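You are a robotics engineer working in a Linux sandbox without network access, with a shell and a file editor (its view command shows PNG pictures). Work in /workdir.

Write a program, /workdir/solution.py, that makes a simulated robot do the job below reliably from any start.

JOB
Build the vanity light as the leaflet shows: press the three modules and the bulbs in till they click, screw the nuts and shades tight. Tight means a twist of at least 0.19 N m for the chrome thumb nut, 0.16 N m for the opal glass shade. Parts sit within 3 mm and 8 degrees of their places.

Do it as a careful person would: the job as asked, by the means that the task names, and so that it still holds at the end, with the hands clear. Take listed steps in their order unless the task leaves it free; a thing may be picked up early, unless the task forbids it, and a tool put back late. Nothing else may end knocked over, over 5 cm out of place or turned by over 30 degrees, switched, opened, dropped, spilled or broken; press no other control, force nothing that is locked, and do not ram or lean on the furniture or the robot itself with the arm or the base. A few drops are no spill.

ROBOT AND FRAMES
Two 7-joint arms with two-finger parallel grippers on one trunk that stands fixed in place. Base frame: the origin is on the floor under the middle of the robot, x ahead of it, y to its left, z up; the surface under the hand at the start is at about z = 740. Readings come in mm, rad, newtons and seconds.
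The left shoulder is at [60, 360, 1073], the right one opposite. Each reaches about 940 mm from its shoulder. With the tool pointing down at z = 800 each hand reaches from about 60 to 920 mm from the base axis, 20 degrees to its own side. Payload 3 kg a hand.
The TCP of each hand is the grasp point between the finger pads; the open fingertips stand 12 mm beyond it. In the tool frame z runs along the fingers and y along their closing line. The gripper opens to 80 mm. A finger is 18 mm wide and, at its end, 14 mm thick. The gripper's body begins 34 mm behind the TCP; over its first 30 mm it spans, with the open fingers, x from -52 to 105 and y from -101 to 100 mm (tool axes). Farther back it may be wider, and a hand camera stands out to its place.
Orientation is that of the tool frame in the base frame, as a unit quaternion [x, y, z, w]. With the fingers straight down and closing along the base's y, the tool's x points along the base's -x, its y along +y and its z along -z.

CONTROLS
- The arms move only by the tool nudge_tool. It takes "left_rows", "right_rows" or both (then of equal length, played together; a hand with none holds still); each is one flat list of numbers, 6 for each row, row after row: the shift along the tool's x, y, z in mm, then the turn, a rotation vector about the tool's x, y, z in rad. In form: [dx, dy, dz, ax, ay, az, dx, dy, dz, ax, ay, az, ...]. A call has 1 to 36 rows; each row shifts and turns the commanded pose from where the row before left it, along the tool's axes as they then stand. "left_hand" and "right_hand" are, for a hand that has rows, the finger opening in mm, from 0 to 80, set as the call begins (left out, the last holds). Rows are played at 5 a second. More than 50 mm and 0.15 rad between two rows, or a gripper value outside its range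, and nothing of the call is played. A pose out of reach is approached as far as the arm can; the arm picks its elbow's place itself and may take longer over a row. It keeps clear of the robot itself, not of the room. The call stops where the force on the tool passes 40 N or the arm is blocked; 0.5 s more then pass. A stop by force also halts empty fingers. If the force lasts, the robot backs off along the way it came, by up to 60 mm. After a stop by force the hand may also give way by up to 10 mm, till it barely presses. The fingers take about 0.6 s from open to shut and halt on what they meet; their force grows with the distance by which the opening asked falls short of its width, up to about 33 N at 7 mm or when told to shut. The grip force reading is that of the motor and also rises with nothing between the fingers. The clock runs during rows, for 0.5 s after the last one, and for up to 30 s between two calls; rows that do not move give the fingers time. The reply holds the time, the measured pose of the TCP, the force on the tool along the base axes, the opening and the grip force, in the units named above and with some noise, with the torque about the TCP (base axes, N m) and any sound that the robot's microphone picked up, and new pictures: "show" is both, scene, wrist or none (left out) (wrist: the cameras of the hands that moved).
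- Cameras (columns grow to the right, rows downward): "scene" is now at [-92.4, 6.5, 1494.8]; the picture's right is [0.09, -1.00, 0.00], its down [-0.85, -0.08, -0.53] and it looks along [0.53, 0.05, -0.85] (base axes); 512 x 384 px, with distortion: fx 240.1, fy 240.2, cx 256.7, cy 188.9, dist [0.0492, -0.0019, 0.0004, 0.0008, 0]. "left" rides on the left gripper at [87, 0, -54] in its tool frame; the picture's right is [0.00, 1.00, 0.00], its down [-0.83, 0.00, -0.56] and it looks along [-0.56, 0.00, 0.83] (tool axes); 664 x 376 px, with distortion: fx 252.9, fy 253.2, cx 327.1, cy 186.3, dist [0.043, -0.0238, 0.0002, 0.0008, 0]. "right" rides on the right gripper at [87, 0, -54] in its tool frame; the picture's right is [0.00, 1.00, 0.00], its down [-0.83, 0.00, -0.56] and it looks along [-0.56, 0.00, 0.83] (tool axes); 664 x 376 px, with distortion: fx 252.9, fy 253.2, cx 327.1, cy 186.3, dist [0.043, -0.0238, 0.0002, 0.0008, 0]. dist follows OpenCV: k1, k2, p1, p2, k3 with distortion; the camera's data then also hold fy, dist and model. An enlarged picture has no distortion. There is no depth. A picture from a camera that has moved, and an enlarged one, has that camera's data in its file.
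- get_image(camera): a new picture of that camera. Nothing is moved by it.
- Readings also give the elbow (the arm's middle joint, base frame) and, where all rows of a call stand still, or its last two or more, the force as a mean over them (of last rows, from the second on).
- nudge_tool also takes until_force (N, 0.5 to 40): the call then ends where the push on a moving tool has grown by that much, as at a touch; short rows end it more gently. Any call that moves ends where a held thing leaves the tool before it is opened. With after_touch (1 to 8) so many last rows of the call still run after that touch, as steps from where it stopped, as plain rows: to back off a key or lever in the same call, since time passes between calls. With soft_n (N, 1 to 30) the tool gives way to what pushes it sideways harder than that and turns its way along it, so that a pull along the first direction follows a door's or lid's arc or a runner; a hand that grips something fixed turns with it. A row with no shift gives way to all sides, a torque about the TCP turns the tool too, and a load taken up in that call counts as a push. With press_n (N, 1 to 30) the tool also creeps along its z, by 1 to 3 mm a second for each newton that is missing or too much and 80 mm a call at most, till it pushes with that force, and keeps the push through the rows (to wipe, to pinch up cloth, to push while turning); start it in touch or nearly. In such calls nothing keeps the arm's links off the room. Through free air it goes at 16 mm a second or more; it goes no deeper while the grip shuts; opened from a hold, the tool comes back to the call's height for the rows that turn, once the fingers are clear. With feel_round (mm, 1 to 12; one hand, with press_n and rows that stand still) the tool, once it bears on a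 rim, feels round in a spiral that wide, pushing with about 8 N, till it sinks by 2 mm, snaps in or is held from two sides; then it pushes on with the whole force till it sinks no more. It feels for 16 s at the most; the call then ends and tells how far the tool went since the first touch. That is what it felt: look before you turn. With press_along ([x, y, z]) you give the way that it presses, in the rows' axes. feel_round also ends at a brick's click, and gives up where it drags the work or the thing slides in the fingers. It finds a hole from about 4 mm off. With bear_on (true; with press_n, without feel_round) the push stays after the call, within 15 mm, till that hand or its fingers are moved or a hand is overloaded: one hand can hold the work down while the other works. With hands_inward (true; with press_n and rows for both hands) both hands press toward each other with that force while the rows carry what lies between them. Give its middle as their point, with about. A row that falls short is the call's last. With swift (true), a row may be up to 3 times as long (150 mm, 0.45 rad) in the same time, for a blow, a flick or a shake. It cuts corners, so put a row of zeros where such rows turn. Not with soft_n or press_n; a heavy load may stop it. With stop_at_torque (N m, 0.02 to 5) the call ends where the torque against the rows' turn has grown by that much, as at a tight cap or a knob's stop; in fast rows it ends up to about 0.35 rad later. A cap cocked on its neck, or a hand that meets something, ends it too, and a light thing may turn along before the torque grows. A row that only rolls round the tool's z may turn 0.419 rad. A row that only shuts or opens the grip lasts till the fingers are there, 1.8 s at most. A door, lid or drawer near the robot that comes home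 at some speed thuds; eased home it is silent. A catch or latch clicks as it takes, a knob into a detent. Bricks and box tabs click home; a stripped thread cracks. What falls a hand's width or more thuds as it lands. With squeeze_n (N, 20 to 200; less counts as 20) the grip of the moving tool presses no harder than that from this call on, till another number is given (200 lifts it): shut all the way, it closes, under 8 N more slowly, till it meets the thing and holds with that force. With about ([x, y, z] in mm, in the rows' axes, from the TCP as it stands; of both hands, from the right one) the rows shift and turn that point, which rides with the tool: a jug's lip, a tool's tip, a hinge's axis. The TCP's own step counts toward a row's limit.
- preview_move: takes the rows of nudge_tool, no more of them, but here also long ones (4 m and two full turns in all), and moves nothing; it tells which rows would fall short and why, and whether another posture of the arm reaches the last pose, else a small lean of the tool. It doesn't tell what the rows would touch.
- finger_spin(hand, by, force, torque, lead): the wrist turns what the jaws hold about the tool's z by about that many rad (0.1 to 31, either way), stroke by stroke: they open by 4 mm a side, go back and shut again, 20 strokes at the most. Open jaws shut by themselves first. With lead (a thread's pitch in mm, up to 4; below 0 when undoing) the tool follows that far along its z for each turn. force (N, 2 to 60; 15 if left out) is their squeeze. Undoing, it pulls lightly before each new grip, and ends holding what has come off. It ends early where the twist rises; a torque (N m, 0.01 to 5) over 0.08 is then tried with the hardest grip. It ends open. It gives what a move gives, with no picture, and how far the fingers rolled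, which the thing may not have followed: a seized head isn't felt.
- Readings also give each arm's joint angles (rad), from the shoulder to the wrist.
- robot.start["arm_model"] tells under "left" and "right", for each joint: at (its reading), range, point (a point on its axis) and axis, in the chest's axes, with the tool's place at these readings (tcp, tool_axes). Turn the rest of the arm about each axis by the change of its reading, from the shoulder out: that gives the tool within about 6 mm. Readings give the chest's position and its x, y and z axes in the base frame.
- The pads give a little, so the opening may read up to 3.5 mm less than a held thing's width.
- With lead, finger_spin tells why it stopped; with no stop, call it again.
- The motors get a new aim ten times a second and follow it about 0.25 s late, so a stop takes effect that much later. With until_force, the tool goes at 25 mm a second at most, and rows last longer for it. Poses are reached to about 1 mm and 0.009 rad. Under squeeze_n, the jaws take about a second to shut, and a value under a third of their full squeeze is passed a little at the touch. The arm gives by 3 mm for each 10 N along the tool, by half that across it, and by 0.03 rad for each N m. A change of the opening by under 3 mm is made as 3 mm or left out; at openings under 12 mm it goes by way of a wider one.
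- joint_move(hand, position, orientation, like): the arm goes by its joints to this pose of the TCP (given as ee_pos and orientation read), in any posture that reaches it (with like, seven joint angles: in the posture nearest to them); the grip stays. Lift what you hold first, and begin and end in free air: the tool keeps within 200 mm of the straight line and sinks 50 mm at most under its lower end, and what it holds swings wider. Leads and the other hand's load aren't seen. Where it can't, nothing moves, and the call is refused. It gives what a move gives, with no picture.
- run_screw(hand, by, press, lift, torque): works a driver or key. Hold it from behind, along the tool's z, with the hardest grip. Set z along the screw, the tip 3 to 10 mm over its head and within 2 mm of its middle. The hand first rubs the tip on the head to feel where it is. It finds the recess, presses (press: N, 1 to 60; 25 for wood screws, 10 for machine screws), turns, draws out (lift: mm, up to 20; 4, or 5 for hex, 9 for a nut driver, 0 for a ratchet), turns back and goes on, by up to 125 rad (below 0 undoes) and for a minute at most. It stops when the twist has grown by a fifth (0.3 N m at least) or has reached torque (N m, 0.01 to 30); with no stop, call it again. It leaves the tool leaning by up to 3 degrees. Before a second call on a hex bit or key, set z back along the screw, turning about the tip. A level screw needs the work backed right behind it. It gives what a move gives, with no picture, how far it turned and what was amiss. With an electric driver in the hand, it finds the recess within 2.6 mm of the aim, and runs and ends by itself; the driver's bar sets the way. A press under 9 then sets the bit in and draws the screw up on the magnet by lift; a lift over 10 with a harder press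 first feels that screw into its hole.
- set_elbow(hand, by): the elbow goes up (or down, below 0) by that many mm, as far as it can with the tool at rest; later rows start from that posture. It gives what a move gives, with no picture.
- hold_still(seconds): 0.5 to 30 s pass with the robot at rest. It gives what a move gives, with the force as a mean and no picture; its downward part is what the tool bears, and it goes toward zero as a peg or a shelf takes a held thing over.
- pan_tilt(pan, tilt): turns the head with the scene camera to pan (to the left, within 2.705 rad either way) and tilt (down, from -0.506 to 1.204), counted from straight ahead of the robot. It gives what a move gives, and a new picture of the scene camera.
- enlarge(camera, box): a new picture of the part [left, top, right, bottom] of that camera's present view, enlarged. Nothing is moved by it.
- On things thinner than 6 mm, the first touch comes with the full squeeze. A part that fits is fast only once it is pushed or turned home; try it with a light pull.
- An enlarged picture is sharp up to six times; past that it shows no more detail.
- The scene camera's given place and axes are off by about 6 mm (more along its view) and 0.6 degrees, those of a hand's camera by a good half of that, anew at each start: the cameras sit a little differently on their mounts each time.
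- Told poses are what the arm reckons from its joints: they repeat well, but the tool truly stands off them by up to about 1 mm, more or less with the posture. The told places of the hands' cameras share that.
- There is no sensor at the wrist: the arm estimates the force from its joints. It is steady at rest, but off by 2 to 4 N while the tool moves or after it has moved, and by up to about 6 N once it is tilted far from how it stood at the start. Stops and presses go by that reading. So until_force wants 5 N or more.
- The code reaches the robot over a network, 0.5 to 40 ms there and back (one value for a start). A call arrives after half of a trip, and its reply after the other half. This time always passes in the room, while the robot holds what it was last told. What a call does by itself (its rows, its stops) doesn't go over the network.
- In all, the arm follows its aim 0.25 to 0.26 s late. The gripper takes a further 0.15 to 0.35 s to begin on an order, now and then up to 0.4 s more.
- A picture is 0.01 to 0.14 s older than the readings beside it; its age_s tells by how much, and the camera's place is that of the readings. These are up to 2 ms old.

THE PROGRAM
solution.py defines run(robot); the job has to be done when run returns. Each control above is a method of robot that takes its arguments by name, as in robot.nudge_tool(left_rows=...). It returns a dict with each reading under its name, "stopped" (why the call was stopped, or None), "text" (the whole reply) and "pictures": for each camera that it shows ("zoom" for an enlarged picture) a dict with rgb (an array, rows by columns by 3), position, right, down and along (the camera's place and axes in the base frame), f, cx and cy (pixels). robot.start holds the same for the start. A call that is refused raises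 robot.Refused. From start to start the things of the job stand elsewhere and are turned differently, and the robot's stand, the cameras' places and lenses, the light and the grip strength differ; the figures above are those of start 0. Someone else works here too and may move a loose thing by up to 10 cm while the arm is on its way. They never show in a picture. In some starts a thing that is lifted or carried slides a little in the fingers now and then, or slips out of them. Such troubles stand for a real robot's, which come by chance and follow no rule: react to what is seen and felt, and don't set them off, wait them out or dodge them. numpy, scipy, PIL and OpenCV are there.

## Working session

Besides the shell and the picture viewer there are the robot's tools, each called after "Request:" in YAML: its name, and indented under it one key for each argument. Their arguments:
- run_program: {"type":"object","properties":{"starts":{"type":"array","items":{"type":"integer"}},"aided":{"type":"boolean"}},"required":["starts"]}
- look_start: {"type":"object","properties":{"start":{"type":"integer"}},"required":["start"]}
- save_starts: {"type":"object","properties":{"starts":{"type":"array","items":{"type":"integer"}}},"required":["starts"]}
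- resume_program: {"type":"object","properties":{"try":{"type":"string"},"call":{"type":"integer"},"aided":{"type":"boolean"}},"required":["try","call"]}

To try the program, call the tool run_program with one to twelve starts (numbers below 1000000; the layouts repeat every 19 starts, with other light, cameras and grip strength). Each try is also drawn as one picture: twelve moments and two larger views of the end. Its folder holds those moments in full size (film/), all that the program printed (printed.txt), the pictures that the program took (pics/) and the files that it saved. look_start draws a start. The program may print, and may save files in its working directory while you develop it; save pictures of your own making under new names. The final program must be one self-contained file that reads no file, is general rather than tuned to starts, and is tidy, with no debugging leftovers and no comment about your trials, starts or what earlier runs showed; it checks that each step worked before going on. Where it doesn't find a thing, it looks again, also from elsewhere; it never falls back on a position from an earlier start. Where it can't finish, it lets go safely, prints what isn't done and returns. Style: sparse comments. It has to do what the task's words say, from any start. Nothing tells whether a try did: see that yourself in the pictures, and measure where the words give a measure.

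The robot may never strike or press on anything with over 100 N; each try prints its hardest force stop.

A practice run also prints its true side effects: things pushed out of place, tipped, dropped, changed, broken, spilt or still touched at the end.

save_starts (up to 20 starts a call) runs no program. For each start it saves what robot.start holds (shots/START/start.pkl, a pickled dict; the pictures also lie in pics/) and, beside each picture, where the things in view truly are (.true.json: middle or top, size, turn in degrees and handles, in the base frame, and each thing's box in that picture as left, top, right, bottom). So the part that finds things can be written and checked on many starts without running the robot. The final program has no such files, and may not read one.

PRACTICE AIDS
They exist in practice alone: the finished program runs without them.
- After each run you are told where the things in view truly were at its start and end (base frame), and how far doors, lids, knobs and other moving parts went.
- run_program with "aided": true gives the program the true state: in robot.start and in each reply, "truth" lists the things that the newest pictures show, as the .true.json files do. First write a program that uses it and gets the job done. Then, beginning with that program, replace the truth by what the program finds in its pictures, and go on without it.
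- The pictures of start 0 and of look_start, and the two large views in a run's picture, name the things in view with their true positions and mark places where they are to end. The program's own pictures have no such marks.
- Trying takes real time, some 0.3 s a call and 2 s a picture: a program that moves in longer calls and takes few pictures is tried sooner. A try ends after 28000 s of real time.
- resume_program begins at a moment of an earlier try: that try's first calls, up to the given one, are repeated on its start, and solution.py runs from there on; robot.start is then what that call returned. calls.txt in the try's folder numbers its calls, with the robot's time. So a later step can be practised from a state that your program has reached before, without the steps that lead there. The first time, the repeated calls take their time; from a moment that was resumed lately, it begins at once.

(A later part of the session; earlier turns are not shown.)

Request:
run_program:
  starts: [7,8,9,10,11,12,13,14,15,16,17,18]
  aided: true

```text
start 7: the program ran to its end; ended at 1708 s after 909 calls; force stops 0; side effects: none; picture: runs/026_start7/film.png
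truly, at the start (base frame, mm): lamp base middle [455.0, 50.0, 768.0], turned -90.0 degrees; chrome cover middle [314.0, 33.0, 755.0], turned 74.0 degrees; black seal ring middle [549.0, 101.0, 753.0], turned -89.0 degrees; black seal ring middle [550.0, 27.0, 753.0], turned -89.0 degrees; black seal ring middle [552.0, -47.0, 753.0], turned -89.0 degrees; black dimmer module middle [400.0, -373.0, 750.0], turned -166.0 degrees; red fuse carrier middle [404.0, -213.0, 748.0], turned -28.0 degrees; blue terminal block middle [300.0, -355.0, 749.0], turned -50.0 degrees; chrome thumb nut middle [446.0, -449.0, 748.0], turned -155.0 degrees; chrome thumb nut middle [745.0, 304.0, 748.0], turned 159.0 degrees; capsule bulb middle [463.0, -275.0, 751.0], turned -151.0 degrees; capsule bulb middle [242.0, -298.0, 748.0], turned -64.0 degrees; capsule bulb middle [365.0, -270.0, 748.0], turned -136.0 degrees; opal glass shade middle [489.0, 361.0, 767.0], turned 91.0 degrees; opal glass shade middle [280.0, 300.0, 767.0], turned 178.0 degrees; opal glass shade middle [388.0, 442.0, 767.0], turned 141.0 degrees
truly, at the end (base frame, mm): lamp base middle [453.0, 51.0, 768.0], turned -90.0 degrees; chrome cover middle [452.0, 50.0, 761.0], turned 90.0 degrees; black seal ring middle [453.0, -100.0, 780.0], turned -122.0 degrees; black seal ring middle [454.0, 201.0, 780.0], turned 15.0 degrees; black seal ring middle [453.0, 51.0, 780.0], turned -135.0 degrees; chrome thumb nut middle [453.0, 126.0, 784.0], turned -172.0 degrees; chrome thumb nut middle [452.0, -24.0, 784.0], turned 144.0 degrees; capsule bulb middle [452.0, -99.0, 815.0], turned 90.0 degrees; capsule bulb middle [242.0, -298.0, 748.0], turned -64.0 degrees; capsule bulb middle [453.0, 51.0, 815.0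], turned 93.0 degrees; opal glass shade middle [489.0, 361.0, 767.0], turned 91.0 degrees; opal glass shade middle [280.0, 300.0, 767.0], turned 178.0 degrees; opal glass shade middle [408.0, 467.0, 767.0], turned 51.0 degrees
the fuse has been moved; trying again
the ring slipped out of the fingers; trying again
the ring slipped out of the fingers; trying again
the ring slipped out of the fingers; trying again
the sockets are not where they were; trying again
the ring slipped out of the fingers; trying again
the left arm did not get through: out of reach; trying again
the left arm did not get through: out of reach; trying again
the left arm did not get through: out of reach; trying again
the left arm did not get through: out of reach; trying again
the left arm did not get through: out of reach; trying again
the left arm did not get through: out of reach; trying again
not fitted: bulb, shade, shade, shade

start 8: the program ran to its end; ended at 1025 s after 447 calls; force stops 0; side effects: none; picture: runs/026_start8/film.png
truly, at the start (base frame, mm): lamp base middle [616.0, 66.0, 768.0], turned -91.0 degrees; chrome cover middle [511.0, 88.0, 755.0], turned -91.0 degrees; black seal ring middle [702.0, 124.0, 753.0], turned -90.0 degrees; black seal ring middle [702.0, 50.0, 753.0], turned -90.0 degrees; black seal ring middle [702.0, -24.0, 753.0], turned -90.0 degrees; black dimmer module middle [453.0, -203.0, 750.0], turned 78.0 degrees; red fuse carrier middle [483.0, -279.0, 748.0], turned 168.0 degrees; blue terminal block middle [440.0, -131.0, 749.0], turned 179.0 degrees; chrome thumb nut middle [508.0, -229.0, 748.0], turned -120.0 degrees; chrome thumb nut middle [547.0, 502.0, 748.0], turned 105.0 degrees; capsule bulb middle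 [743.0, -128.0, 748.0], turned -6.0 degrees; capsule bulb middle [571.0, -206.0, 748.0], turned 19.0 degrees; capsule bulb middle [618.0, -400.0, 748.0], turned 156.0 degrees; opal glass shade middle [745.0, 214.0, 767.0], turned 61.0 degrees; opal glass shade middle [670.0, 381.0, 767.0], turned 138.0 degrees; opal glass shade middle [493.0, 404.0, 767.0], turned 109.0 degrees
truly, at the end (base frame, mm): lamp base middle [611.0, 66.0, 768.0], turned -91.0 degrees; chrome cover middle [612.0, 66.0, 761.0], turned -91.0 degrees; black seal ring middle [609.0, -84.0, 780.0], turned -137.0 degrees; black seal ring middle [609.0, -85.0, 796.0], turned -143.0 degrees; black seal ring middle [610.0, -85.0, 788.0], turned -166.0 degrees; blue terminal block middle [610.0, -43.0, 757.0], turned 89.0 degrees; chrome thumb nut middle [610.0, -9.0, 784.0], turned -142.0 degrees; chrome thumb nut middle [613.0, 141.0, 784.0], turned 177.0 degrees; capsule bulb middle [743.0, -128.0, 748.0], turned -6.0 degrees; capsule bulb middle [571.0, -206.0, 748.0], turned 19.0 degrees; capsule bulb middle [618.0, -400.0, 748.0], turned 156.0 degrees; opal glass shade middle [745.0, 214.0, 767.0], turned 61.0 degrees; opal glass shade middle [670.0, 381.0, 767.0], turned 138.0 degrees; opal glass shade middle [493.0, 404.0, 767.0], turned 109.0 degrees
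the ring slipped out of the fingers; trying again
the ring does not lie on the cover; trying again
the ring does not lie on the cover; trying again
no ring is in sight; trying again
the left arm has no way to its goal; trying again
the left arm has no way to its goal; trying again
not fitted: ring, ring, ring, bulb, bulb, bulb, shade, shade, shade

start 9: the program ran to its end; ended at 1877 s after 834 calls; force stops 0; side effects: none; picture: runs/026_start9/film.png
truly, at the start (base frame, mm): lamp base middle [603.0, 117.0, 768.0], turned -91.0 degrees; chrome cover middle [513.0, 59.0, 755.0], turned -89.0 degrees; black seal ring middle [709.0, 51.0, 753.0], turned -81.0 degrees; black seal ring middle [720.0, -22.0, 753.0], turned -81.0 degrees; black seal ring middle [732.0, -95.0, 753.0], turned -81.0 degrees; black dimmer module middle [770.0, -249.0, 750.0], turned 59.0 degrees; red fuse carrier middle [423.0, -150.0, 748.0], turned 158.0 degrees; blue terminal block middle [582.0, -374.0, 749.0], turned 105.0 degrees; chrome thumb nut middle [414.0, -22.0, 748.0], turned 156.0 degrees; chrome thumb nut middle [443.0, 184.0, 748.0], turned -16.0 degrees; capsule bulb middle [420.0, -301.0, 748.0], turned -79.0 degrees; capsule bulb middle [517.0, -274.0, 748.0], turned -51.0 degrees; capsule bulb middle [473.0, -213.0, 748.0], turned -153.0 degrees; opal glass shade middle [742.0, 250.0, 767.0], turned -32.0 degrees; opal glass shade middle [722.0, 417.0, 767.0], turned 43.0 degrees; opal glass shade middle [619.0, 438.0, 767.0], turned -86.0 degrees
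truly, at the end (base frame, mm): lamp base middle [599.0, 119.0, 768.0], turned -90.0 degrees; chrome cover middle [598.0, 119.0, 761.0], turned -91.0 degrees; black seal ring middle [597.0, -31.0, 780.0], turned -15.0 degrees; black seal ring middle [599.0, 118.0, 780.0], turned -45.0 degrees; black seal ring middle [600.0, 268.0, 780.0], turned -98.0 degrees; black dimmer module middle [599.0, 161.0, 758.0], turned 90.0 degrees; chrome thumb nut middle [599.0, 194.0, 784.0], turned 138.0 degrees; chrome thumb nut middle [598.0, 44.0, 784.0], turned -26.0 degrees; capsule bulb middle [600.0, 269.0, 815.0], turned -92.0 degrees; capsule bulb middle [599.0, 119.0, 815.0], turned -92.0 degrees; opal glass shade middle [598.0, -31.0, 826.0], turned -139.0 degrees; opal glass shade middle [600.0, 269.0, 826.0], turned 96.0 degrees; opal glass shade middle [599.0, 119.0, 826.0], turned -164.0 degrees
the bulb has shifted in the fingers; trying again
the vanity light is built

start 10: the program ran to its end; ended at 1978 s after 836 calls; force stops 2, the hardest at 40 N; side effects: none; picture: runs/026_start10/film.png
truly, at the start (base frame, mm): lamp base middle [670.0, -51.0, 768.0], turned -92.0 degrees; chrome cover middle [547.0, -83.0, 755.0], turned 98.0 degrees; black seal ring middle [776.0, 42.0, 753.0], turned -96.0 degrees; black seal ring middle [767.0, -32.0, 753.0], turned -96.0 degrees; black seal ring middle [759.0, -105.0, 753.0], turned -96.0 degrees; black dimmer module middle [522.0, -370.0, 750.0], turned -178.0 degrees; red fuse carrier middle [760.0, -215.0, 748.0], turned -62.0 degrees; blue terminal block middle [460.0, -290.0, 749.0], turned -88.0 degrees; chrome thumb nut middle [456.0, -169.0, 748.0], turned -58.0 degrees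; chrome thumb nut middle [774.0, 259.0, 748.0], turned 24.0 degrees; capsule bulb middle [624.0, -368.0, 748.0], turned -127.0 degrees; capsule bulb middle [845.0, -368.0, 748.0], turned 165.0 degrees; capsule bulb middle [494.0, -430.0, 748.0], turned 17.0 degrees; opal glass shade middle [660.0, 382.0, 767.0], turned -15.0 degrees; opal glass shade middle [527.0, 221.0, 767.0], turned -126.0 degrees; opal glass shade middle [579.0, 420.0, 767.0], turned 177.0 degrees
truly, at the end (base frame, mm): lamp base middle [665.0, -50.0, 768.0], turned -91.0 degrees; chrome cover middle [664.0, -51.0, 761.0], turned 89.0 degrees; black seal ring middle [670.0, 100.0, 780.0], turned -92.0 degrees; black seal ring middle [666.0, -50.0, 780.0], turned -129.0 degrees; black seal ring middle [661.0, -200.0, 780.0], turned -117.0 degrees; red fuse carrier middle [664.0, -92.0, 758.0], turned -91.0 degrees; chrome thumb nut middle [667.0, 25.0, 784.0], turned -82.0 degrees; chrome thumb nut middle [664.0, -125.0, 784.0], turned 7.0 degrees; capsule bulb middle [515.0, -99.0, 748.0], turned -164.0 degrees; capsule bulb middle [669.0, 100.0, 816.0], turned -91.0 degrees; opal glass shade middle [665.0, -50.0, 826.0], turned -88.0 degrees; opal glass shade middle [662.0, -200.0, 826.0], turned -138.0 degrees; opal glass shade middle [669.0, 100.0, 826.0], turned 138.0 degrees
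the fuse has been moved; trying again
the vanity light is built

start 11: the program ran to its end; ended at 1996 s after 882 calls; force stops 0; side effects: none; picture: runs/026_start11/film.png
truly, at the start (base frame, mm): lamp base middle [647.0, -58.0, 768.0], turned -89.0 degrees; chrome cover middle [558.0, -71.0, 755.0], turned -91.0 degrees; black seal ring middle [795.0, -8.0, 753.0], turned -94.0 degrees; black seal ring middle [790.0, -82.0, 753.0], turned -94.0 degrees; black seal ring middle [785.0, -155.0, 753.0], turned -94.0 degrees; black dimmer module middle [478.0, -292.0, 750.0], turned 34.0 degrees; red fuse carrier middle [638.0, -405.0, 748.0], turned -142.0 degrees; blue terminal block middle [816.0, -472.0, 749.0], turned 118.0 degrees; chrome thumb nut middle [601.0, -541.0, 748.0], turned 143.0 degrees; chrome thumb nut middle [805.0, 80.0, 748.0], turned -11.0 degrees; capsule bulb middle [740.0, -249.0, 748.0], turned 130.0 degrees; capsule bulb middle [575.0, -457.0, 748.0], turned -121.0 degrees; capsule bulb middle [489.0, -459.0, 748.0], turned 162.0 degrees; opal glass shade middle [711.0, 289.0, 767.0], turned -98.0 degrees; opal glass shade middle [529.0, 366.0, 767.0], turned -84.0 degrees; opal glass shade middle [604.0, 224.0, 767.0], turned 163.0 degrees
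truly, at the end (base frame, mm): lamp base middle [645.0, -57.0, 768.0], turned -90.0 degrees; chrome cover middle [645.0, -58.0, 761.0], turned -90.0 degrees; black seal ring middle [646.0, -57.0, 780.0], turned -93.0 degrees; black seal ring middle [644.0, 93.0, 780.0], turned -90.0 degrees; black seal ring middle [646.0, -207.0, 780.0], turned -120.0 degrees; black dimmer module middle [645.0, -15.0, 758.0], turned 90.0 degrees; red fuse carrier middle [645.0, -99.0, 758.0], turned -90.0 degrees; blue terminal block middle [646.0, -166.0, 757.0], turned -90.0 degrees; chrome thumb nut middle [645.0, 18.0, 784.0], turned 129.0 degrees; chrome thumb nut middle [646.0, -132.0, 784.0], turned -85.0 degrees; capsule bulb middle [646.0, -207.0, 815.0], turned -90.0 degrees; capsule bulb middle [645.0, -57.0, 815.0], turned -87.0 degrees; capsule bulb middle [644.0, 93.0, 815.0], turned -87.0 degrees; opal glass shade middle [645.0, -57.0, 826.0], turned -142.0 degrees; opal glass shade middle [644.0, 93.0, 826.0], turned -42.0 degrees; opal glass shade middle [646.0, -207.0, 826.0], turned -178.0 degrees
the nut has been moved; trying again
there is no room to grip the ring; trying again
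the vanity light is built

start 12: the program ran to its end; ended at 1813 s after 797 calls; force stops 0; side effects: none; picture: runs/026_start12/film.png
truly, at the start (base frame, mm): lamp base middle [546.0, 86.0, 768.0], turned -89.0 degrees; chrome cover middle [430.0, 116.0, 755.0], turned 91.0 degrees; black seal ring middle [656.0, 118.0, 753.0], turned -76.0 degrees; black seal ring middle [675.0, 47.0, 753.0], turned -76.0 degrees; black seal ring middle [693.0, -25.0, 753.0], turned -76.0 degrees; black dimmer module middle [370.0, -385.0, 750.0], turned 179.0 degrees; red fuse carrier middle [368.0, -191.0, 748.0], turned 53.0 degrees; blue terminal block middle [707.0, -421.0, 749.0], turned -99.0 degrees; chrome thumb nut middle [672.0, -105.0, 748.0], turned -167.0 degrees; chrome thumb nut middle [501.0, 340.0, 748.0], turned 146.0 degrees; capsule bulb middle [459.0, -391.0, 748.0], turned 84.0 degrees; capsule bulb middle [698.0, -275.0, 748.0], turned 38.0 degrees; capsule bulb middle [612.0, -111.0, 748.0], turned -87.0 degrees; opal glass shade middle [675.0, 447.0, 767.0], turned -126.0 degrees; opal glass shade middle [526.0, 478.0, 767.0], turned 118.0 degrees; opal glass shade middle [661.0, 242.0, 767.0], turned -45.0 degrees
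truly, at the end (base frame, mm): lamp base middle [544.0, 86.0, 768.0], turned -89.0 degrees; chrome cover middle [544.0, 85.0, 761.0], turned 91.0 degrees; black seal ring middle [547.0, -65.0, 780.0], turned -33.0 degrees; black seal ring middle [544.0, 85.0, 780.0], turned -34.0 degrees; black seal ring middle [540.0, 235.0, 780.0], turned -75.0 degrees; chrome thumb nut middle [543.0, 160.0, 784.0], turned 151.0 degrees; chrome thumb nut middle [546.0, 11.0, 784.0], turned -161.0 degrees; capsule bulb middle [541.0, 235.0, 815.0], turned -87.0 degrees; capsule bulb middle [544.0, 86.0, 815.0], turned -87.0 degrees; capsule bulb middle [547.0, -64.0, 815.0], turned -86.0 degrees; opal glass shade middle [541.0, 235.0, 826.0], turned -107.0 degrees; opal glass shade middle [544.0, 86.0, 826.0], turned 145.0 degrees; opal glass shade middle [547.0, -64.0, 826.0], turned -140.0 degrees
the dimmer has been moved; trying again
the vanity light is built

start 13: the program ran to its end; ended at 1907 s after 875 calls; force stops 0; side effects: none; picture: runs/026_start13/film.png
truly, at the start (base frame, mm): lamp base middle [516.0, 72.0, 768.0], turned -92.0 degrees; chrome cover middle [392.0, 73.0, 755.0], turned 87.0 degrees; black seal ring middle [645.0, 62.0, 753.0], turned -95.0 degrees; black seal ring middle [638.0, -12.0, 753.0], turned -95.0 degrees; black seal ring middle [632.0, -85.0, 753.0], turned -95.0 degrees; black dimmer module middle [346.0, -409.0, 750.0], turned 34.0 degrees; red fuse carrier middle [622.0, -308.0, 748.0], turned 42.0 degrees; blue terminal block middle [330.0, -271.0, 749.0], turned 36.0 degrees; chrome thumb nut middle [619.0, -170.0, 748.0], turned 50.0 degrees; chrome thumb nut middle [318.0, 191.0, 748.0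], turned 116.0 degrees; capsule bulb middle [641.0, -410.0, 748.0], turned 81.0 degrees; capsule bulb middle [437.0, -402.0, 748.0], turned 48.0 degrees; capsule bulb middle [368.0, -185.0, 748.0], turned -118.0 degrees; opal glass shade middle [334.0, 354.0, 767.0], turned -79.0 degrees; opal glass shade middle [633.0, 362.0, 767.0], turned 37.0 degrees; opal glass shade middle [532.0, 499.0, 767.0], turned 34.0 degrees
truly, at the end (base frame, mm): lamp base middle [513.0, 71.0, 768.0], turned -93.0 degrees; chrome cover middle [513.0, 71.0, 761.0], turned 87.0 degrees; black seal ring middle [520.0, 221.0, 780.0], turned -109.0 degrees; black seal ring middle [513.0, 71.0, 780.0], turned -91.0 degrees; black seal ring middle [507.0, -78.0, 780.0], turned -119.0 degrees; chrome thumb nut middle [510.0, -4.0, 784.0], turned 39.0 degrees; chrome thumb nut middle [516.0, 146.0, 784.0], turned 68.0 degrees; capsule bulb middle [520.0, 221.0, 815.0], turned 84.0 degrees; capsule bulb middle [513.0, 71.0, 815.0], turned 92.0 degrees; capsule bulb middle [406.0, -30.0, 748.0], turned 154.0 degrees; opal glass shade middle [513.0, 71.0, 826.0], turned -120.0 degrees; opal glass shade middle [507.0, -79.0, 826.0], turned 56.0 degrees; opal glass shade middle [520.0, 221.0, 826.0], turned -33.0 degrees
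the fuse has been moved; trying again
the vanity light is built

start 14: the program ran to its end; ended at 1758 s after 782 calls; force stops 0; side effects: none; picture: runs/026_start14/film.png
truly, at the start (base frame, mm): lamp base middle [534.0, 33.0, 768.0], turned -89.0 degrees; chrome cover middle [380.0, 199.0, 755.0], turned -94.0 degrees; black seal ring middle [638.0, 21.0, 753.0], turned -80.0 degrees; black seal ring middle [651.0, -52.0, 753.0], turned -80.0 degrees; black seal ring middle [664.0, -125.0, 753.0], turned -80.0 degrees; black dimmer module middle [404.0, -141.0, 750.0], turned -55.0 degrees; red fuse carrier middle [655.0, -363.0, 748.0], turned 57.0 degrees; blue terminal block middle [376.0, -350.0, 749.0], turned -135.0 degrees; chrome thumb nut middle [391.0, -58.0, 748.0], turned -55.0 degrees; chrome thumb nut middle [626.0, 300.0, 748.0], turned -49.0 degrees; capsule bulb middle [461.0, -419.0, 748.0], turned -46.0 degrees; capsule bulb middle [595.0, -230.0, 750.0], turned 18.0 degrees; capsule bulb middle [659.0, -417.0, 748.0], turned -177.0 degrees; opal glass shade middle [687.0, 206.0, 782.0], turned -91.0 degrees; opal glass shade middle [647.0, 388.0, 767.0], turned 22.0 degrees; opal glass shade middle [509.0, 377.0, 767.0], turned 50.0 degrees
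truly, at the end (base frame, mm): lamp base middle [527.0, 29.0, 768.0], turned -89.0 degrees; chrome cover middle [526.0, 28.0, 761.0], turned -89.0 degrees; black seal ring middle [529.0, -120.0, 780.0], turned -13.0 degrees; black seal ring middle [526.0, 30.0, 780.0], turned -2.0 degrees; black seal ring middle [525.0, 180.0, 780.0], turned -169.0 degrees; chrome thumb nut middle [528.0, -46.0, 784.0], turned -65.0 degrees; chrome thumb nut middle [526.0, 104.0, 784.0], turned 5.0 degrees; capsule bulb middle [527.0, 30.0, 815.0], turned -95.0 degrees; capsule bulb middle [529.0, -121.0, 815.0], turned -89.0 degrees; capsule bulb middle [525.0, 179.0, 815.0], turned -91.0 degrees; opal glass shade middle [529.0, -121.0, 826.0], turned -98.0 degrees; opal glass shade middle [525.0, 179.0, 826.0], turned 76.0 degrees; opal glass shade middle [527.0, 29.0, 826.0], turned -163.0 degrees
the fuse has been moved; trying again
the vanity light is built

start 15: the program ran to its end; ended at 362 s after 225 calls; force stops 0; side effects: none; picture: runs/026_start15/film.png
truly, at the start (base frame, mm): lamp base middle [548.0, 23.0, 768.0], turned -91.0 degrees; chrome cover middle [450.0, -2.0, 755.0], turned -89.0 degrees; black seal ring middle [651.0, 86.0, 753.0], turned -95.0 degrees; black seal ring middle [645.0, 13.0, 753.0], turned -95.0 degrees; black seal ring middle [638.0, -61.0, 753.0], turned -95.0 degrees; black dimmer module middle [370.0, -62.0, 750.0], turned 46.0 degrees; red fuse carrier middle [675.0, -307.0, 748.0], turned -41.0 degrees; blue terminal block middle [715.0, -214.0, 749.0], turned 104.0 degrees; chrome thumb nut middle [386.0, -315.0, 748.0], turned 37.0 degrees; chrome thumb nut middle [436.0, 273.0, 748.0],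 turned -177.0 degrees; capsule bulb middle [531.0, -424.0, 748.0], turned -39.0 degrees; capsule bulb middle [498.0, -263.0, 748.0], turned -149.0 degrees; capsule bulb middle [640.0, -354.0, 751.0], turned 52.0 degrees; opal glass shade middle [816.0, 284.0, 767.0], turned 68.0 degrees; opal glass shade middle [532.0, 357.0, 767.0], turned 3.0 degrees; opal glass shade middle [685.0, 217.0, 767.0], turned 128.0 degrees
truly, at the end (base frame, mm): lamp base middle [548.0, 23.0, 768.0], turned -91.0 degrees; chrome cover middle [450.0, -2.0, 755.0], turned -89.0 degrees; black seal ring middle [651.0, 86.0, 753.0], turned -95.0 degrees; black seal ring middle [645.0, 13.0, 753.0], turned -95.0 degrees; black seal ring middle [638.0, -61.0, 753.0], turned -95.0 degrees; black dimmer module middle [549.0, 65.0, 758.0], turned -92.0 degrees; red fuse carrier middle [547.0, -19.0, 758.0], turned -91.0 degrees; blue terminal block middle [546.0, -86.0, 757.0], turned -91.0 degrees; chrome thumb nut middle [386.0, -315.0, 748.0], turned 37.0 degrees; chrome thumb nut middle [436.0, 273.0, 748.0], turned -177.0 degrees; capsule bulb middle [531.0, -424.0, 748.0], turned -39.0 degrees; capsule bulb middle [498.0, -263.0, 748.0], turned -149.0 degrees; capsule bulb middle [640.0, -354.0, 751.0], turned 52.0 degrees; opal glass shade middle [816.0, 284.0, 767.0], turned 68.0 degrees; opal glass shade middle [532.0, 357.0, 767.0], turned 3.0 degrees; opal glass shade middle [685.0, 217.0, 767.0], turned 128.0 degrees
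there is no room to grip the cover; trying again
there is no room to grip the cover; trying again
there is no room to grip the cover; trying again
there is no room to grip the cover; trying again
there is no room to grip the cover; trying again
there is no room to grip the cover; trying again
not fitted: cover, nut, nut, ring, ring, ring, bulb, bulb, bulb, shade, shade, shade

start 16: the program ran to its end; ended at 1768 s after 793 calls; force stops 0; side effects: none; picture: runs/026_start16/film.png
truly, at the start (base frame, mm): lamp base middle [532.0, -7.0, 768.0], turned -86.0 degrees; chrome cover middle [400.0, 66.0, 755.0], turned -93.0 degrees; black seal ring middle [678.0, 42.0, 753.0], turned -89.0 degrees; black seal ring middle [679.0, -32.0, 753.0], turned -89.0 degrees; black seal ring middle [681.0, -106.0, 753.0], turned -89.0 degrees; black dimmer module middle [644.0, -198.0, 750.0], turned -38.0 degrees; red fuse carrier middle [446.0, -384.0, 748.0], turned 50.0 degrees; blue terminal block middle [662.0, -449.0, 749.0], turned -146.0 degrees; chrome thumb nut middle [748.0, -299.0, 748.0], turned 118.0 degrees; chrome thumb nut middle [601.0, 433.0, 748.0], turned -15.0 degrees; capsule bulb middle [734.0, -239.0, 748.0], turned 173.0 degrees; capsule bulb middle [408.0, -284.0, 748.0], turned -63.0 degrees; capsule bulb middle [498.0, -281.0, 748.0], turned -29.0 degrees; opal glass shade middle [669.0, 244.0, 767.0], turned -151.0 degrees; opal glass shade middle [428.0, 392.0, 767.0], turned 53.0 degrees; opal glass shade middle [550.0, 283.0, 767.0], turned -77.0 degrees
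truly, at the end (base frame, mm): lamp base middle [530.0, -5.0, 768.0], turned -86.0 degrees; chrome cover middle [529.0, -6.0, 761.0], turned -86.0 degrees; black seal ring middle [520.0, 145.0, 780.0], turned -89.0 degrees; black seal ring middle [530.0, -5.0, 780.0], turned -63.0 degrees; black seal ring middle [540.0, -155.0, 780.0], turned -90.0 degrees; black dimmer module middle [527.0, 37.0, 758.0], turned 93.0 degrees; chrome thumb nut middle [535.0, -80.0, 784.0], turned 53.0 degrees; chrome thumb nut middle [525.0, 70.0, 784.0], turned -36.0 degrees; capsule bulb middle [520.0, 144.0, 815.0], turned -85.0 degrees; capsule bulb middle [530.0, -5.0, 815.0], turned 93.0 degrees; capsule bulb middle [540.0, -155.0, 815.0], turned -86.0 degrees; opal glass shade middle [530.0, -5.0, 826.0], turned 104.0 degrees; opal glass shade middle [520.0, 144.0, 826.0], turned -111.0 degrees; opal glass shade middle [540.0, -155.0, 826.0], turned -86.0 degrees
the bulb has been moved; trying again
the vanity light is built

start 17: the program ran to its end; ended at 802 s after 499 calls; force stops 0; side effects: none; picture: runs/026_start17/film.png
truly, at the start (base frame, mm): lamp base middle [551.0, 49.0, 768.0], turned -94.0 degrees; chrome cover middle [457.0, 56.0, 755.0], turned -89.0 degrees; black seal ring middle [640.0, 104.0, 753.0], turned -90.0 degrees; black seal ring middle [640.0, 30.0, 753.0], turned -90.0 degrees; black seal ring middle [640.0, -44.0, 753.0], turned -90.0 degrees; black dimmer module middle [370.0, -91.0, 750.0], turned 168.0 degrees; red fuse carrier middle [398.0, -289.0, 748.0], turned -52.0 degrees; blue terminal block middle [432.0, -423.0, 749.0], turned -113.0 degrees; chrome thumb nut middle [591.0, -444.0, 748.0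], turned 144.0 degrees; chrome thumb nut middle [544.0, 368.0, 748.0], turned 89.0 degrees; capsule bulb middle [703.0, 29.0, 748.0], turned -43.0 degrees; capsule bulb middle [452.0, -221.0, 748.0], turned -148.0 degrees; capsule bulb middle [683.0, -263.0, 748.0], turned -14.0 degrees; opal glass shade middle [470.0, 430.0, 767.0], turned 67.0 degrees; opal glass shade middle [701.0, 247.0, 767.0], turned 91.0 degrees; opal glass shade middle [583.0, 473.0, 767.0], turned 28.0 degrees
truly, at the end (base frame, mm): lamp base middle [551.0, 49.0, 768.0], turned -94.0 degrees; chrome cover middle [457.0, 56.0, 755.0], turned -89.0 degrees; black seal ring middle [640.0, 104.0, 753.0], turned -90.0 degrees; black seal ring middle [640.0, 30.0, 753.0], turned -90.0 degrees; black seal ring middle [640.0, -44.0, 753.0], turned -90.0 degrees; black dimmer module middle [563.0, 87.0, 763.0], turned 133.0 degrees; red fuse carrier middle [398.0, -289.0, 748.0], turned -52.0 degrees; blue terminal block middle [432.0, -423.0, 749.0], turned -113.0 degrees; chrome thumb nut middle [591.0, -444.0, 748.0], turned 144.0 degrees; chrome thumb nut middle [544.0, 368.0, 748.0], turned 89.0 degrees; capsule bulb middle [703.0, 29.0, 748.0], turned -43.0 degrees; capsule bulb middle [452.0, -221.0, 748.0], turned -148.0 degrees; capsule bulb middle [683.0, -263.0, 748.0], turned -14.0 degrees; opal glass shade middle [470.0, 430.0, 767.0], turned 67.0 degrees; opal glass shade middle [701.0, 247.0, 767.0], turned 91.0 degrees; opal glass shade middle [583.0, 473.0, 767.0], turned 28.0 degrees
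the dimmer slipped out of the fingers; trying again
no dimmer is in sight; trying again
no dimmer is in sight; trying again
no dimmer is in sight; trying again
no dimmer is in sight; trying again
no dimmer is in sight; trying again
not fitted: dimmer, fuse, terminal, cover, nut, nut, ring, ring, ring, bulb, bulb, bulb, shade, shade, shade

start 18: the program ran to its end; ended at 1822 s after 835 calls; force stops 0; side effects: none; picture: runs/026_start18/film.png
truly, at the start (base frame, mm): lamp base middle [589.0, 112.0, 768.0], turned -88.0 degrees; chrome cover middle [504.0, 84.0, 755.0], turned -90.0 degrees; black seal ring middle [699.0, 108.0, 753.0], turned -96.0 degrees; black seal ring middle [691.0, 35.0, 753.0], turned -96.0 degrees; black seal ring middle [684.0, -39.0, 753.0], turned -96.0 degrees; black dimmer module middle [566.0, -299.0, 750.0], turned -138.0 degrees; red fuse carrier middle [487.0, -288.0, 748.0], turned -126.0 degrees; blue terminal block middle [543.0, -216.0, 749.0], turned 118.0 degrees; chrome thumb nut middle [490.0, -162.0, 748.0], turned -178.0 degrees; chrome thumb nut middle [693.0, 241.0, 748.0], turned 158.0 degrees; capsule bulb middle [687.0, -86.0, 752.0], turned 11.0 degrees; capsule bulb middle [432.0, -3.0, 748.0], turned -76.0 degrees; capsule bulb middle [761.0, -104.0, 748.0], turned -112.0 degrees; opal glass shade middle [687.0, 360.0, 767.0], turned -102.0 degrees; opal glass shade middle [495.0, 422.0, 767.0], turned -106.0 degrees; opal glass shade middle [631.0, 483.0, 767.0], turned -162.0 degrees
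truly, at the end (base frame, mm): lamp base middle [587.0, 112.0, 768.0], turned -89.0 degrees; chrome cover middle [586.0, 113.0, 761.0], turned -89.0 degrees; black seal ring middle [583.0, 262.0, 780.0], turned -96.0 degrees; black seal ring middle [587.0, 112.0, 780.0], turned -160.0 degrees; black seal ring middle [591.0, -38.0, 780.0], turned -143.0 degrees; chrome thumb nut middle [585.0, 187.0, 784.0], turned 164.0 degrees; chrome thumb nut middle [589.0, 37.0, 784.0], turned 153.0 degrees; capsule bulb middle [587.0, 112.0, 815.0], turned -89.0 degrees; capsule bulb middle [583.0, 262.0, 815.0], turned -90.0 degrees; opal glass shade middle [591.0, -38.0, 826.0], turned 66.0 degrees; opal glass shade middle [587.0, 112.0, 826.0], turned -143.0 degrees; opal glass shade middle [583.0, 262.0, 826.0], turned 155.0 degrees
the nut has been moved; trying again
the shade slipped out of the fingers; trying again
the vanity light is built
```

```bash
cd /workdir/dev; ./L 026_start10 fit_bulb | sed -n '1,/fit_shade/p' | grep -v "^\S* \S* lamp\|plan"; ./L 026_start13 fit_bulb | sed -n '1,/fit_shade/p' | grep -v "^\S* \S* lamp\|plan"
```

```text
[429 t1063] ===== fit_bulb(-150.0,) cpu 51
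[435 t1072] sight right bulb side [ 624.7 -367.1  748.3] yaw 52.5 sc 0.88 err [0.7 0.9 0.3] -0.5
[443 t1086] picked bulb gap 53.2 36.1 offset [0.1 0.  5.7]
[457 t1110] sight left bulb side [ 548.4 -107.1  748.3] yaw 53.5 sc 0.75 err [-0.6  0.9  0.3] 85.5
[465 t1121] picked bulb gap 15.8 36.0 offset [-8.   0.   6.1]
[469 t1126]   inhand bulb err [ 0.4 -0.4  0.2] tilt 126 yaw -18.0 
[469 t1126] measure_bulb [-7.8  0.   6.2] 4.1 -7.81 0.78
[488 t1159]   inhand bulb err [-0.8 -0.2  0.7] tilt 3 yaw 11.3 
[495 t1170]   inhand bulb err [0.1 0.3 0.8] tilt 3 yaw 11.7 
[495 t1170] touch right bulb off [ 0.6  0.5 -0.8] dyaw -360.36 yaw 441
[499 t1174] press True [ 663.4 -200.1  832.9] ['snap']
[501 t1177] ===== fit_bulb(0.0,) cpu 54
[505 t1184] sight right bulb side [ 845.4 -367.   748.3] yaw -14.6 sc 0.84 err [0.4 1.  0.3] 0.4
[513 t1201] picked bulb gap 15.2 35.9 offset [-2.8  0.   9.5]
[523 t1217] sight right bulb side [ 790.  -289.4  748.3] yaw -14.2 sc 0.76 err [0.  1.6 0.3] -85.2
[531 t1229] picked bulb gap 15.7 35.8 offset [-8.2 -0.   5.8]
[535 t1236]   inhand bulb err [ 0.5 -0.2 -0.5] tilt 126 yaw 15.2 
[535 t1236] measure_bulb [-8.5  0.   5.8] 4.08 9.66 0.87
[554 t1268]   inhand bulb err [-1.3  0.7 -0. ] tilt 4 yaw -9.3 
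[561 t1279]   inhand bulb err [-0.3  0.2  1. ] tilt 5 yaw -9.8 
[561 t1279] touch left bulb off [ 0.2 -0.1  7. ] dyaw 0.26 yaw -82
[562 t1296] feel [0.6, 1.2, -1.3] None []
[563 t1313] feel [-3.5, -2.2, -0.4] None []
[570 t1320] press False [663.2 -50.7 840.1] []
[571 t1328] feel [6.9, -5.9, -1.4] None []
[579 t1337] press False [670.8 -51.1 839.4] []
[590 t1350] press False [669.8 -47.2 839.4] []
[592 t1353] ===== fit_bulb(150.0,) cpu 56
[599 t1364] sight right bulb side [ 495.1 -429.6  748.3] yaw -163.2 sc 0.82 err [1.1 0.4 0.3] -0.2
[607 t1374] picked bulb gap 15.5 35.9 offset [-7.8  0.   5.9]
[611 t1380]   inhand bulb err [-0.6 -0.3  0.2] tilt 126 yaw 0.7 
[611 t1380] measure_bulb [-7.3  0.   5.2] 4.35 4.04 0.91
[630 t1413]   inhand bulb err [-1.9  0.4  0.9] tilt 4 yaw -0.6 
[637 t1424]   inhand bulb err [-0.2 -0.2  1.7] tilt 4 yaw -0.4 
[637 t1424] touch left bulb off [-0.  -0.3  6.3] dyaw -0.17 yaw -87
[638 t1441] feel [0.2, -1.3, -2.8] None []
[644 t1447] press False [669.7 100.2 838.9] []
[645 t1464] feel [-2.5, -4.7, 0.5] None []
[653 t1471] press True [668.3  98.8 830.6] ['snap']
[655 t1475] ===== fit_shade(-150.0,) cpu 57
[448 t1021] ===== fit_bulb(-150.0,) cpu 51
[452 t1026] sight left bulb side [ 367.4 -187.   748.3] yaw 61.3 sc 0.70 err [-0.6 -2.   0.3] -0.7
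[460 t1037] picked bulb gap 15.8 28.0 offset [-7.4  0.   6.5]
[464 t1042]   inhand bulb err [-1.1 -0.3 -0.1] tilt 126 yaw -0.9 
[464 t1042] measure_bulb [-5.7  0.   4.7] 4.4 -2.4 0.94
[483 t1075]   inhand bulb err [-2.6  0.4  1.1] tilt 4 yaw 0.6 SLID
[490 t1085]   inhand bulb err [-3.2  0.7  0.7] tilt 4 yaw 0.7 SLID
[490 t1085] touch right bulb off [-0.  -0.3  7.2] dyaw -360.13 yaw 445
[491 t1102] feel [-0.6, -0.6, -1.5] None []
[492 t1119] feel [1.5, 5.3, -2.4] None []
[499 t1126] press False [508.  -76.5 838.6] []
[500 t1143] feel [1.2, 7.8, -3.3] None []
[509 t1152] press False [507.8 -72.5 831.4] []
[520 t1164] press False [506.5 -81.3 830.8] []
[522 t1168] ===== fit_bulb(0.0,) cpu 53
[526 t1172] sight right bulb side [ 436.4 -401.6  748.3] yaw -131.9 sc 0.88 err [-0.6  0.4  0.3] 0.1
[534 t1184] picked bulb gap 15.4 27.9 offset [-2.5  0.   9. ]
[547 t1204] sight left bulb side [ 432.1 -292.5  748.3] yaw -161.9 sc 0.59 err [ 0.1 -1.5  0.3] 85.1
[555 t1215] picked bulb gap 16.0 27.9 offset [-8.2  0.   6.1]
[559 t1222]   inhand bulb err [-0.5 -0.2 -0.7] tilt 126 yaw -19.0 
[559 t1222] measure_bulb [-9.4  0.   6.4] 4.52 -6.63 0.63
[578 t1255]   inhand bulb err [ 0.5 -0.2 -1. ] tilt 4 yaw 11.3 
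[585 t1265]   inhand bulb err [-0.5  0.7 -1.6] tilt 4 yaw 11.9 
[585 t1265] touch right bulb off [0.3 0.4 7.6] dyaw -360.2 yaw 441
[586 t1267] feel [-0.6, -0.3, -5.3] it sank and bears again, or is held from two sides []
[592 t1273] press True [513.4  72.1 835.4] ['snap']
[594 t1276] ===== fit_bulb(150.0,) cpu 55
[599 t1283] sight right bulb side [ 640.3 -409.4  748.3] yaw -98.6 sc 0.89 err [-0.7  0.6  0.3] 0.4
[607 t1293] picked bulb gap 15.8 27.6 offset [-7.3  0.   6.5]
[612 t1300]   inhand bulb err [-0.1  0.9  0.7] tilt 126 yaw -1.0 
[612 t1300] measure_bulb [-7.3  0.   6. ] 4.46 -3.71 0.73
[631 t1333]   inhand bulb err [-0.1  0.1  0.8] tilt 3 yaw 0.1 
[638 t1343]   inhand bulb err [0.4 0.  1.1] tilt 3 yaw 0.6 
[638 t1343] touch left bulb off [0.7 0.4 5.9] dyaw -359.83 yaw 444
[639 t1346] feel [-0.1, 0.9, -6.0] it sank and bears again, or is held from two sides []
[644 t1351] press True [520.2 221.  833. ] ['snap']
[646 t1354] ===== fit_shade(-150.0,) cpu 56
```

```bash
cd /workdir/dev && W=150 ./D 026_start10 558 591 | sed 's/ q \[[^]]*\]//' ; grep -h "inhand bulb\|touch . *\(left\|right\) bulb\|touch .* bulb\|measure_bulb\|^\S* \S* feel\|^\S* \S* press\|=====" ../runs/026_start*/log.txt | awk '/=====/{b=($0~/fit_bulb/); if(b)printf "\n"; next} b&&/measure_bulb/{printf "roll %s ",$(NF-1)} b&&/inhand/{l=$0; sub(/.*err/,"",l)} b&&/touch/{t=$0; sub(/.*off/,"",t); sub(/dyaw.*/,"",t); printf "%s |%s",l,t} b&&/ feel /{printf " f"} b&&/ press /{printf " p%s",substr($4,1,1)}'
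```

```text
[558 t1274]   . l [666.2, -50.1, 854.5] F [3.0, 0.3, 1.3] g 14.6 36.2 {'until_force': 7.0}  
[559 t1276]   . l [666.4, -49.9, 849.4] F [2.8, -1.1, 1.0] g 14.6 35.7 {'until_force': 7.0}  
[560 t1277]   . l [666.6, -50.1, 847.5] F [2.2, 0.6, 1.4] g 14.6 35.6 {'until_force': 7.0}  
[561 t1279]   . l [666.3, -49.9, 842.0] F [2.1, 0.0, 2.0] g 14.6 35.9 {'until_force': 7.0} TOUCH 
[561 t1279]   inhand bulb err [-0.3  0.2  1. ] tilt 5 yaw -9.8 
[561 t1279] touch left bulb off [ 0.2 -0.1  7. ] dyaw 0.26 yaw -82
[562 t1296]   . l [667.1, -49.0, 840.8] F [-3.0, -3.9, 11.0] g 14.6 36.5 {'press_n': 10, 'feel_round': 3}  {'we
[562 t1296] feel [0.6, 1.2, -1.3] None []
[563 t1313]   . l [663.8, -51.1, 840.3] F [10.4, -4.1, 9.6] g 14.6 36.0 {'press_n': 10, 'feel_round': 5}  {'wen
[563 t1313] feel [-3.5, -2.2, -0.4] None []
[564 t1314]   . l [664.2, -51.2, 840.2] F [7.9, -1.5, 15.7] g 14.6 35.7   
[565 t1315]   . l [664.1, -51.1, 840.2] F [8.1, -1.0, 20.5] g 14.6 36.7   
[566 t1316]   . l [664.3, -51.0, 840.2] F [6.8, -0.2, 23.0] g 14.6 35.9   
[567 t1317]   . l [664.1, -51.3, 840.1] F [6.6, -0.1, 27.3] g 14.5 36.0   
[568 t1318]   . l [664.4, -51.4, 840.0] F [6.1, -1.2, 31.7] g 14.6 35.7   
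[569 t1318]   . l [664.7, -51.8, 840.0] F [6.5, -0.2, 36.3] g 14.6 35.9   
[570 t1320]   . l [663.2, -50.7, 840.1] F [12.7, -5.3, 13.6] g 14.6 36.2   
[570 t1320] press False [663.2 -50.7 840.1] []
[571 t1328]   . l [670.3, -56.3, 838.6] F [0.1, 1.8, 5.1] g 14.6 35.5 {'press_n': 10, 'feel_round': 4}  {'went'
[571 t1328] feel [6.9, -5.9, -1.4] None []
[572 t1329]   . l [669.5, -57.4, 838.6] F [-4.2, 1.0, 11.0] g 14.6 36.2   
[573 t1330]   . l [669.5, -58.3, 838.1] F [-6.1, -1.0, 15.0] g 14.6 35.9   
[574 t1331]   . l [669.9, -58.4, 837.9] F [-8.8, -3.3, 17.4] g 14.6 35.6   
[575 t1332]   . l [669.9, -58.3, 838.0] F [-8.5, -6.5, 20.7] g 14.6 35.7   
[576 t1333]   . l [670.5, -58.2, 837.9] F [-9.5, -9.2, 26.2] g 14.8 36.2   
[577 t1334]   . l [670.5, -58.2, 837.8] F [-9.2, -12.3, 28.4] g 14.8 36.4   
[578 t1336]   . l [671.0, -58.2, 837.6] F [-9.3, -13.8, 34.2] g 14.9 35.7   
[579 t1337]   . l [670.8, -51.1, 839.4] F [-5.6, -9.2, 17.6] g 14.9 36.0   
[579 t1337] press False [670.8 -51.1 839.4] []
[580 t1339]   . l [670.7, -48.8, 840.0] F [0.3, -1.5, 3.5] g 14.6 35.8 {'until_force': 6} TOUCH 
[581 t1340]   . l [670.1, -48.3, 839.9] F [0.3, -1.5, 2.7] g 14.8 36.4 {'until_force': 7.0} TOUCH 
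[582 t1342]   . l [670.5, -48.5, 839.9] F [-3.8, 0.5, 8.3] g 14.8 35.7   
[583 t1342]   . l [670.1, -48.5, 839.9] F [-3.3, 0.9, 11.1] g 14.8 36.5   
[584 t1343]   . l [670.1, -48.7, 839.8] F [-3.2, 1.0, 14.1] g 14.8 35.9   
[585 t1344]   . l [670.1, -49.1, 839.8] F [-4.1, 0.6, 19.3] g 14.8 36.5   
[586 t1345]   . l [670.2, -49.5, 839.7] F [-5.0, 0.3, 23.7] g 14.8 36.0   
[587 t1346]   . l [670.6, -49.6, 839.7] F [-4.8, -2.1, 26.0] g 14.8 36.0   
[588 t1347]   . l [670.2, -50.0, 839.5] F [-4.2, -3.1, 30.0] g 14.8 35.9   
[589 t1348]   . l [670.7, -50.0, 839.2] F [-4.5, -5.7, 34.0] g 14.8 36.2   
[590 t1350]   . l [669.8, -47.2, 839.4] F [0.6, -9.8, 17.8] g 14.8 36.3   
[590 t1350] press False [669.8 -47.2 839.4] []
[591 t1352]   . l [669.7, -47.0, 839.4] F [1.9, -2.1, 3.2] g 24.8 0.0 {'left_hand': 24.8}  

roll -7.81  [0.1 0.3 0.8] tilt 3 yaw 11.7  | [ 0.6  0.5 -0.8]  pT
roll 9.66  [-0.3  0.2  1. ] tilt 5 yaw -9.8  | [ 0.2 -0.1  7. ]  f f pF f pF pF
roll 4.04  [-0.2 -0.2  1.7] tilt 4 yaw -0.4  | [-0.  -0.3  6.3]  f pF f pT
roll 20.75  [ 1.  -0.2 -0.1] tilt 3 yaw -20.9  | [0.1 0.6 1.1]  pT
roll 1.79  [-1.4 -0.4  2.3] tilt 4 yaw 0.4  | [0.5 0.1 5.7]  f pT
roll 2.34  [ 0.  -0.2  3.1] tilt 2 yaw -0.0 SLID | [-0.6 -1.3  1.9]  pT
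roll 14.47  [0.9 0.3 0.5] tilt 3 yaw -12.5  | [-0.3 -0.8  5.5]  f pT
roll 2.49  [-1.3 -0.7  1.5] tilt 3 yaw -0.9  | [-0.2 -1.2  4.5]  f pT
roll 2.76  [-1.2 -0.8  2.5] tilt 3 yaw 0.1 SLID | [-0.3 -0.5  3.6]  pT
roll -2.4  [-3.2  0.7  0.7] tilt 4 yaw 0.7 SLID | [-0.  -0.3  7.2]  f f pF f pF pF
roll -6.63  [-0.5  0.7 -1.6] tilt 4 yaw 11.9  | [0.3 0.4 7.6]  f pT
roll -3.71  [0.4 0.  1.1] tilt 3 yaw 0.6  | [0.7 0.4 5.9]  f pT
roll 77.52  [-0.8 -0.6 -0.4] tilt 0 yaw -76.7  | [ 0.3 -0.1  6.4]  f pT
roll 1.19  [-0.1  0.5  0.9] tilt 3 yaw 1.5  | [-0.3 -0.5  4.1]  f pT
roll -2.63  [-0.6  0.2  1.6] tilt 3 yaw 0.8  | [-0.1 -0.  -0.6]  pT
roll -45.57  [-1.1  0.1  0.2] tilt 3 yaw 44.6  | [0.5 0.6 4.8]  f pT
roll -0.63  [-1.5 -0.3  3.5] tilt 4 yaw 0.2 SLID | [ 0.4 -0.1  4.5]  f pT
roll 10.9  [-1.5  0.7  2.3] tilt 4 yaw -12.5  | [-0.   0.3  5.7]  f pT
roll -12.41  [ 1.3 -0.3 -3.5] tilt 2 yaw 8.8 SLID | [ 0.3 -0.   3.5]  pT
roll 88.32  [0.2 0.  1.6] tilt 4 yaw -88.7  | [-0.   0.5 -0.6]  pT
roll 12.01  [ 1.  -0.5  0.5] tilt 3 yaw -13.0  | [-0.1  0.2  5.5]  f pT
roll -3.84  [ 0.6  0.2 -0.3] tilt 4 yaw 4.6  | [ 0.6 -0.2  1.3]  pT
roll 4.7  [ 0.4 -0.2  0.9] tilt 3 yaw -1.0  | [0.7 0.2 0.1]  pT

roll 48.97 roll -4.13  [-0.1 -0.4  1.3] tilt 2 yaw 4.9  | [-0.3 -0.9  3.7]  pT
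roll 5.07  [-0.9  0.4  0.9] tilt 4 yaw -7.2  | [0.1 0.9 7. ]  f pT
roll 9.8  [-0.7  0.4  0.2] tilt 4 yaw -12.7  | [ 0.4 -1.1  5.8]  f pT
```

```bash
cd /workdir/dev && Q='s/ q \[[^]]*\]//'; n=$(grep -m1 "slipped" ../runs/026_start17/log.txt | sed 's/\[\([0-9]*\).*/\1/'); W=190 ./D 026_start17 $((n-12)) $n | sed "$Q"; echo; n=$(grep -m1 "slipped" ../runs/026_start8/log.txt | sed 's/\[\([0-9]*\).*/\1/'); W=190 ./D 026_start8 $((n-16)) $n | sed "$Q"; echo; grep -B2 "slipped" ../runs/026_start7/log.txt ../runs/026_start18/log.txt -h | sed "$Q" | cut -c1-190
```

```text
[57 t103]   . l [435.1, -103.1, 914.2] F [-0.7, 2.3, 1.9] g 79.9 0.1   
[58 t104]   . l joint_ [370.6, -89.1, 911.8] F [-1.3, 0.5, 0.3] g 79.9 0.0   
[59 t106]   . l [369.7, -89.8, 794.2] F [-1.6, 1.2, 1.4] g 45.9 0.0 {'left_hand': 46.0}  
[61 t108]   . l [369.5, -89.3, 772.2] F [0.0, -0.5, 2.3] g 45.9 0.0 {'until_force': 7.0}  
[62 t109]   . l [370.6, -89.7, 763.8] F [0.3, 0.3, 2.0] g 45.9 0.0 {'until_force': 7.0}  
[63 t111]   . l [370.6, -89.7, 763.9] F [0.3, 0.4, 2.0] g 29.2 36.9 {'left_hand': 0.0}  
[64 t112]   . l [370.6, -90.0, 788.8] F [0.9, 0.6, 1.3] g 29.2 37.0   
[64 t112] picked dimmer gap 29.2 37.0 offset [ 0.3  0.  13.8]
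[65 t114]   . l [371.1, -89.0, 923.9] F [-0.8, 2.6, 1.5] g 29.2 37.1   
[66 t116]   . l joint_ [586.4, 72.4, 930.2] F [-1.7, 2.0, 1.0] g 28.9 37.3   
[67 t118]   . l [586.6, 74.2, 930.2] F [-2.6, 1.8, 0.1] g 28.9 36.7   
[68 t118]   inhand dimmer err [ 0.8  0.3 -4.4] tilt 0 yaw -0.3 SLID
[68 t118] lamp [550.2  50.7] 86.29 true ([551.0, 49.0, 768.0], -94.0)
[69 t120]   . l joint_ [571.5, 82.9, 927.1] F [-0.8, 0.7, 2.0] g 0.0 26.3  e held thing left the tool {'heard': 'thud', 'stopped (left hand)': 'the hel
[69 t120] PRINT the dimmer slipped out of the fingers; trying again

[318 t827]   . l joint_ [696.9, 188.7, 913.9] F [0.7, -0.4, 1.0] g 0.0 30.9   
[319 t828]   . l [698.2, 189.3, 864.9] F [0.9, 1.4, 1.8] g 0.0 31.1   
[320 t828] sight left ring flat [704.4 124.1 753. ] yaw 0.8 sc 0.92 err [2.4 0.1 0. ] 0.0
[320 t828] plan left [704.4 124.1 762.8] y46 t0 open 60.0 room 6 ease 99 -> None
[321 t829]   . l [697.3, 189.8, 914.8] F [-0.6, -0.2, 3.0] g 0.0 31.0   
[322 t830]   . l joint_ [704.9, 123.8, 912.5] F [-0.2, -0.1, 1.4] g 0.0 30.4   
[323 t832]   . l [703.0, 123.9, 790.3] F [-0.1, -0.3, 1.9] g 60.2 0.1 {'left_hand': 60.0}  
[325 t834]   . l [704.7, 123.9, 771.1] F [-0.1, 0.3, 2.6] g 60.2 0.0 {'until_force': 7.0}  
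[326 t835]   . l [704.3, 124.1, 762.6] F [0.2, -1.0, 3.2] g 60.2 0.0 {'until_force': 7.0}  
[327 t837]   . l [704.3, 124.1, 762.8] F [0.2, -0.9, 3.6] g 39.6 1.9 {'left_hand': 39.5}  
[328 t838]   . l [703.8, 124.1, 788.0] F [1.1, 0.9, 1.5] g 39.6 1.8   
[328 t838] picked ring gap 39.6 1.8 offset [-0.2 -0.   9.6]
[329 t840]   . l [703.7, 123.8, 914.1] F [0.6, -0.1, 0.3] g 39.6 1.3   
[330 t842]   . l joint_ [648.0, -25.6, 929.7] F [-1.4, 1.7, 1.2] g 39.6 1.6   
[331 t842]   . l [648.1, -25.3, 929.9] F [-1.3, 1.8, 1.4] g 39.6 1.3   
[332 t842]   inhand ring err [-2.3 -0.3 -5.3] tilt 0 yaw 45.5 SLID
[332 t842] lamp [612.8  65. ] 89.39 true ([611.0, 66.0, 768.0], -91.0)
[333 t843]   . l joint_ [611.3, -85.2, 913.3] F [1.0, 1.6, 1.7] g 39.6 2.1   
[334 t845]   . l [610.8, -85.1, 825.2] F [-0.7, 0.9, 1.3] g 39.2 0.0   
[334 t845] PRINT the ring slipped out of the fingers; trying again

[414 t1011]   . l joint_ [486.7, 50.2, 930.3] F [0.7, 0.5, -1.3] g 39.8 2.0   
[415 t1012]   . l nudge_ [486.9, 50.1, 930.2] F [0.2, 1.1, -0.9] g 39.8 1.7  e held thing left the tool; the commanded pose is now the measured one 
[415 t1012] PRINT the ring slipped out of the fingers; trying again
--
[439 t1042]   . l nudge_ [451.0, 50.5, 820.2] F [1.5, 0.5, -0.2] g 39.4 0.9   
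[440 t1043]   . l nudge_ [451.0, 50.4, 818.3] F [0.5, 1.3, -0.3] g 39.4 0.2 {'until_force': 7.0}  
[440 t1043] PRINT the ring slipped out of the fingers; trying again
--
[460 t1068]   . l nudge_ [523.9, -46.5, 911.8] F [1.4, 1.6, -0.4] g 40.2 4.4   
[461 t1068]   . l joint_ [523.6, -46.0, 911.8] F [0.8, 1.5, 0.9] g 39.4 2.3  e held thing left the tool; the commanded pose is now the measured one {'heard': 'thud', 'stopped (left hand)': '
[461 t1068] PRINT the ring slipped out of the fingers; trying again
--
[613 t1304]   . l nudge_ [487.0, 548.2, 753.6] F [0.5, 0.7, 0.0] g 40.2 1.1 {'left_hand': 39.5}  
[614 t1306]   . l nudge_ [487.1, 548.1, 778.7] F [1.7, 0.6, -0.2] g 39.4 0.1   
[614 t1306] PRINT the ring slipped out of the fingers; trying again
--
[768 t1656] picked shade gap 53.2 31.1 offset [ 0.5  0.  32.1]
[769 t1657]   . l nudge_ [640.8, 458.7, 920.5] F [-1.0, -0.8, 0.3] g 0.0 24.3  e held thing left the tool; the commanded pose is now the measured one 
[769 t1657] PRINT the shade slipped out of the fingers; trying again
```

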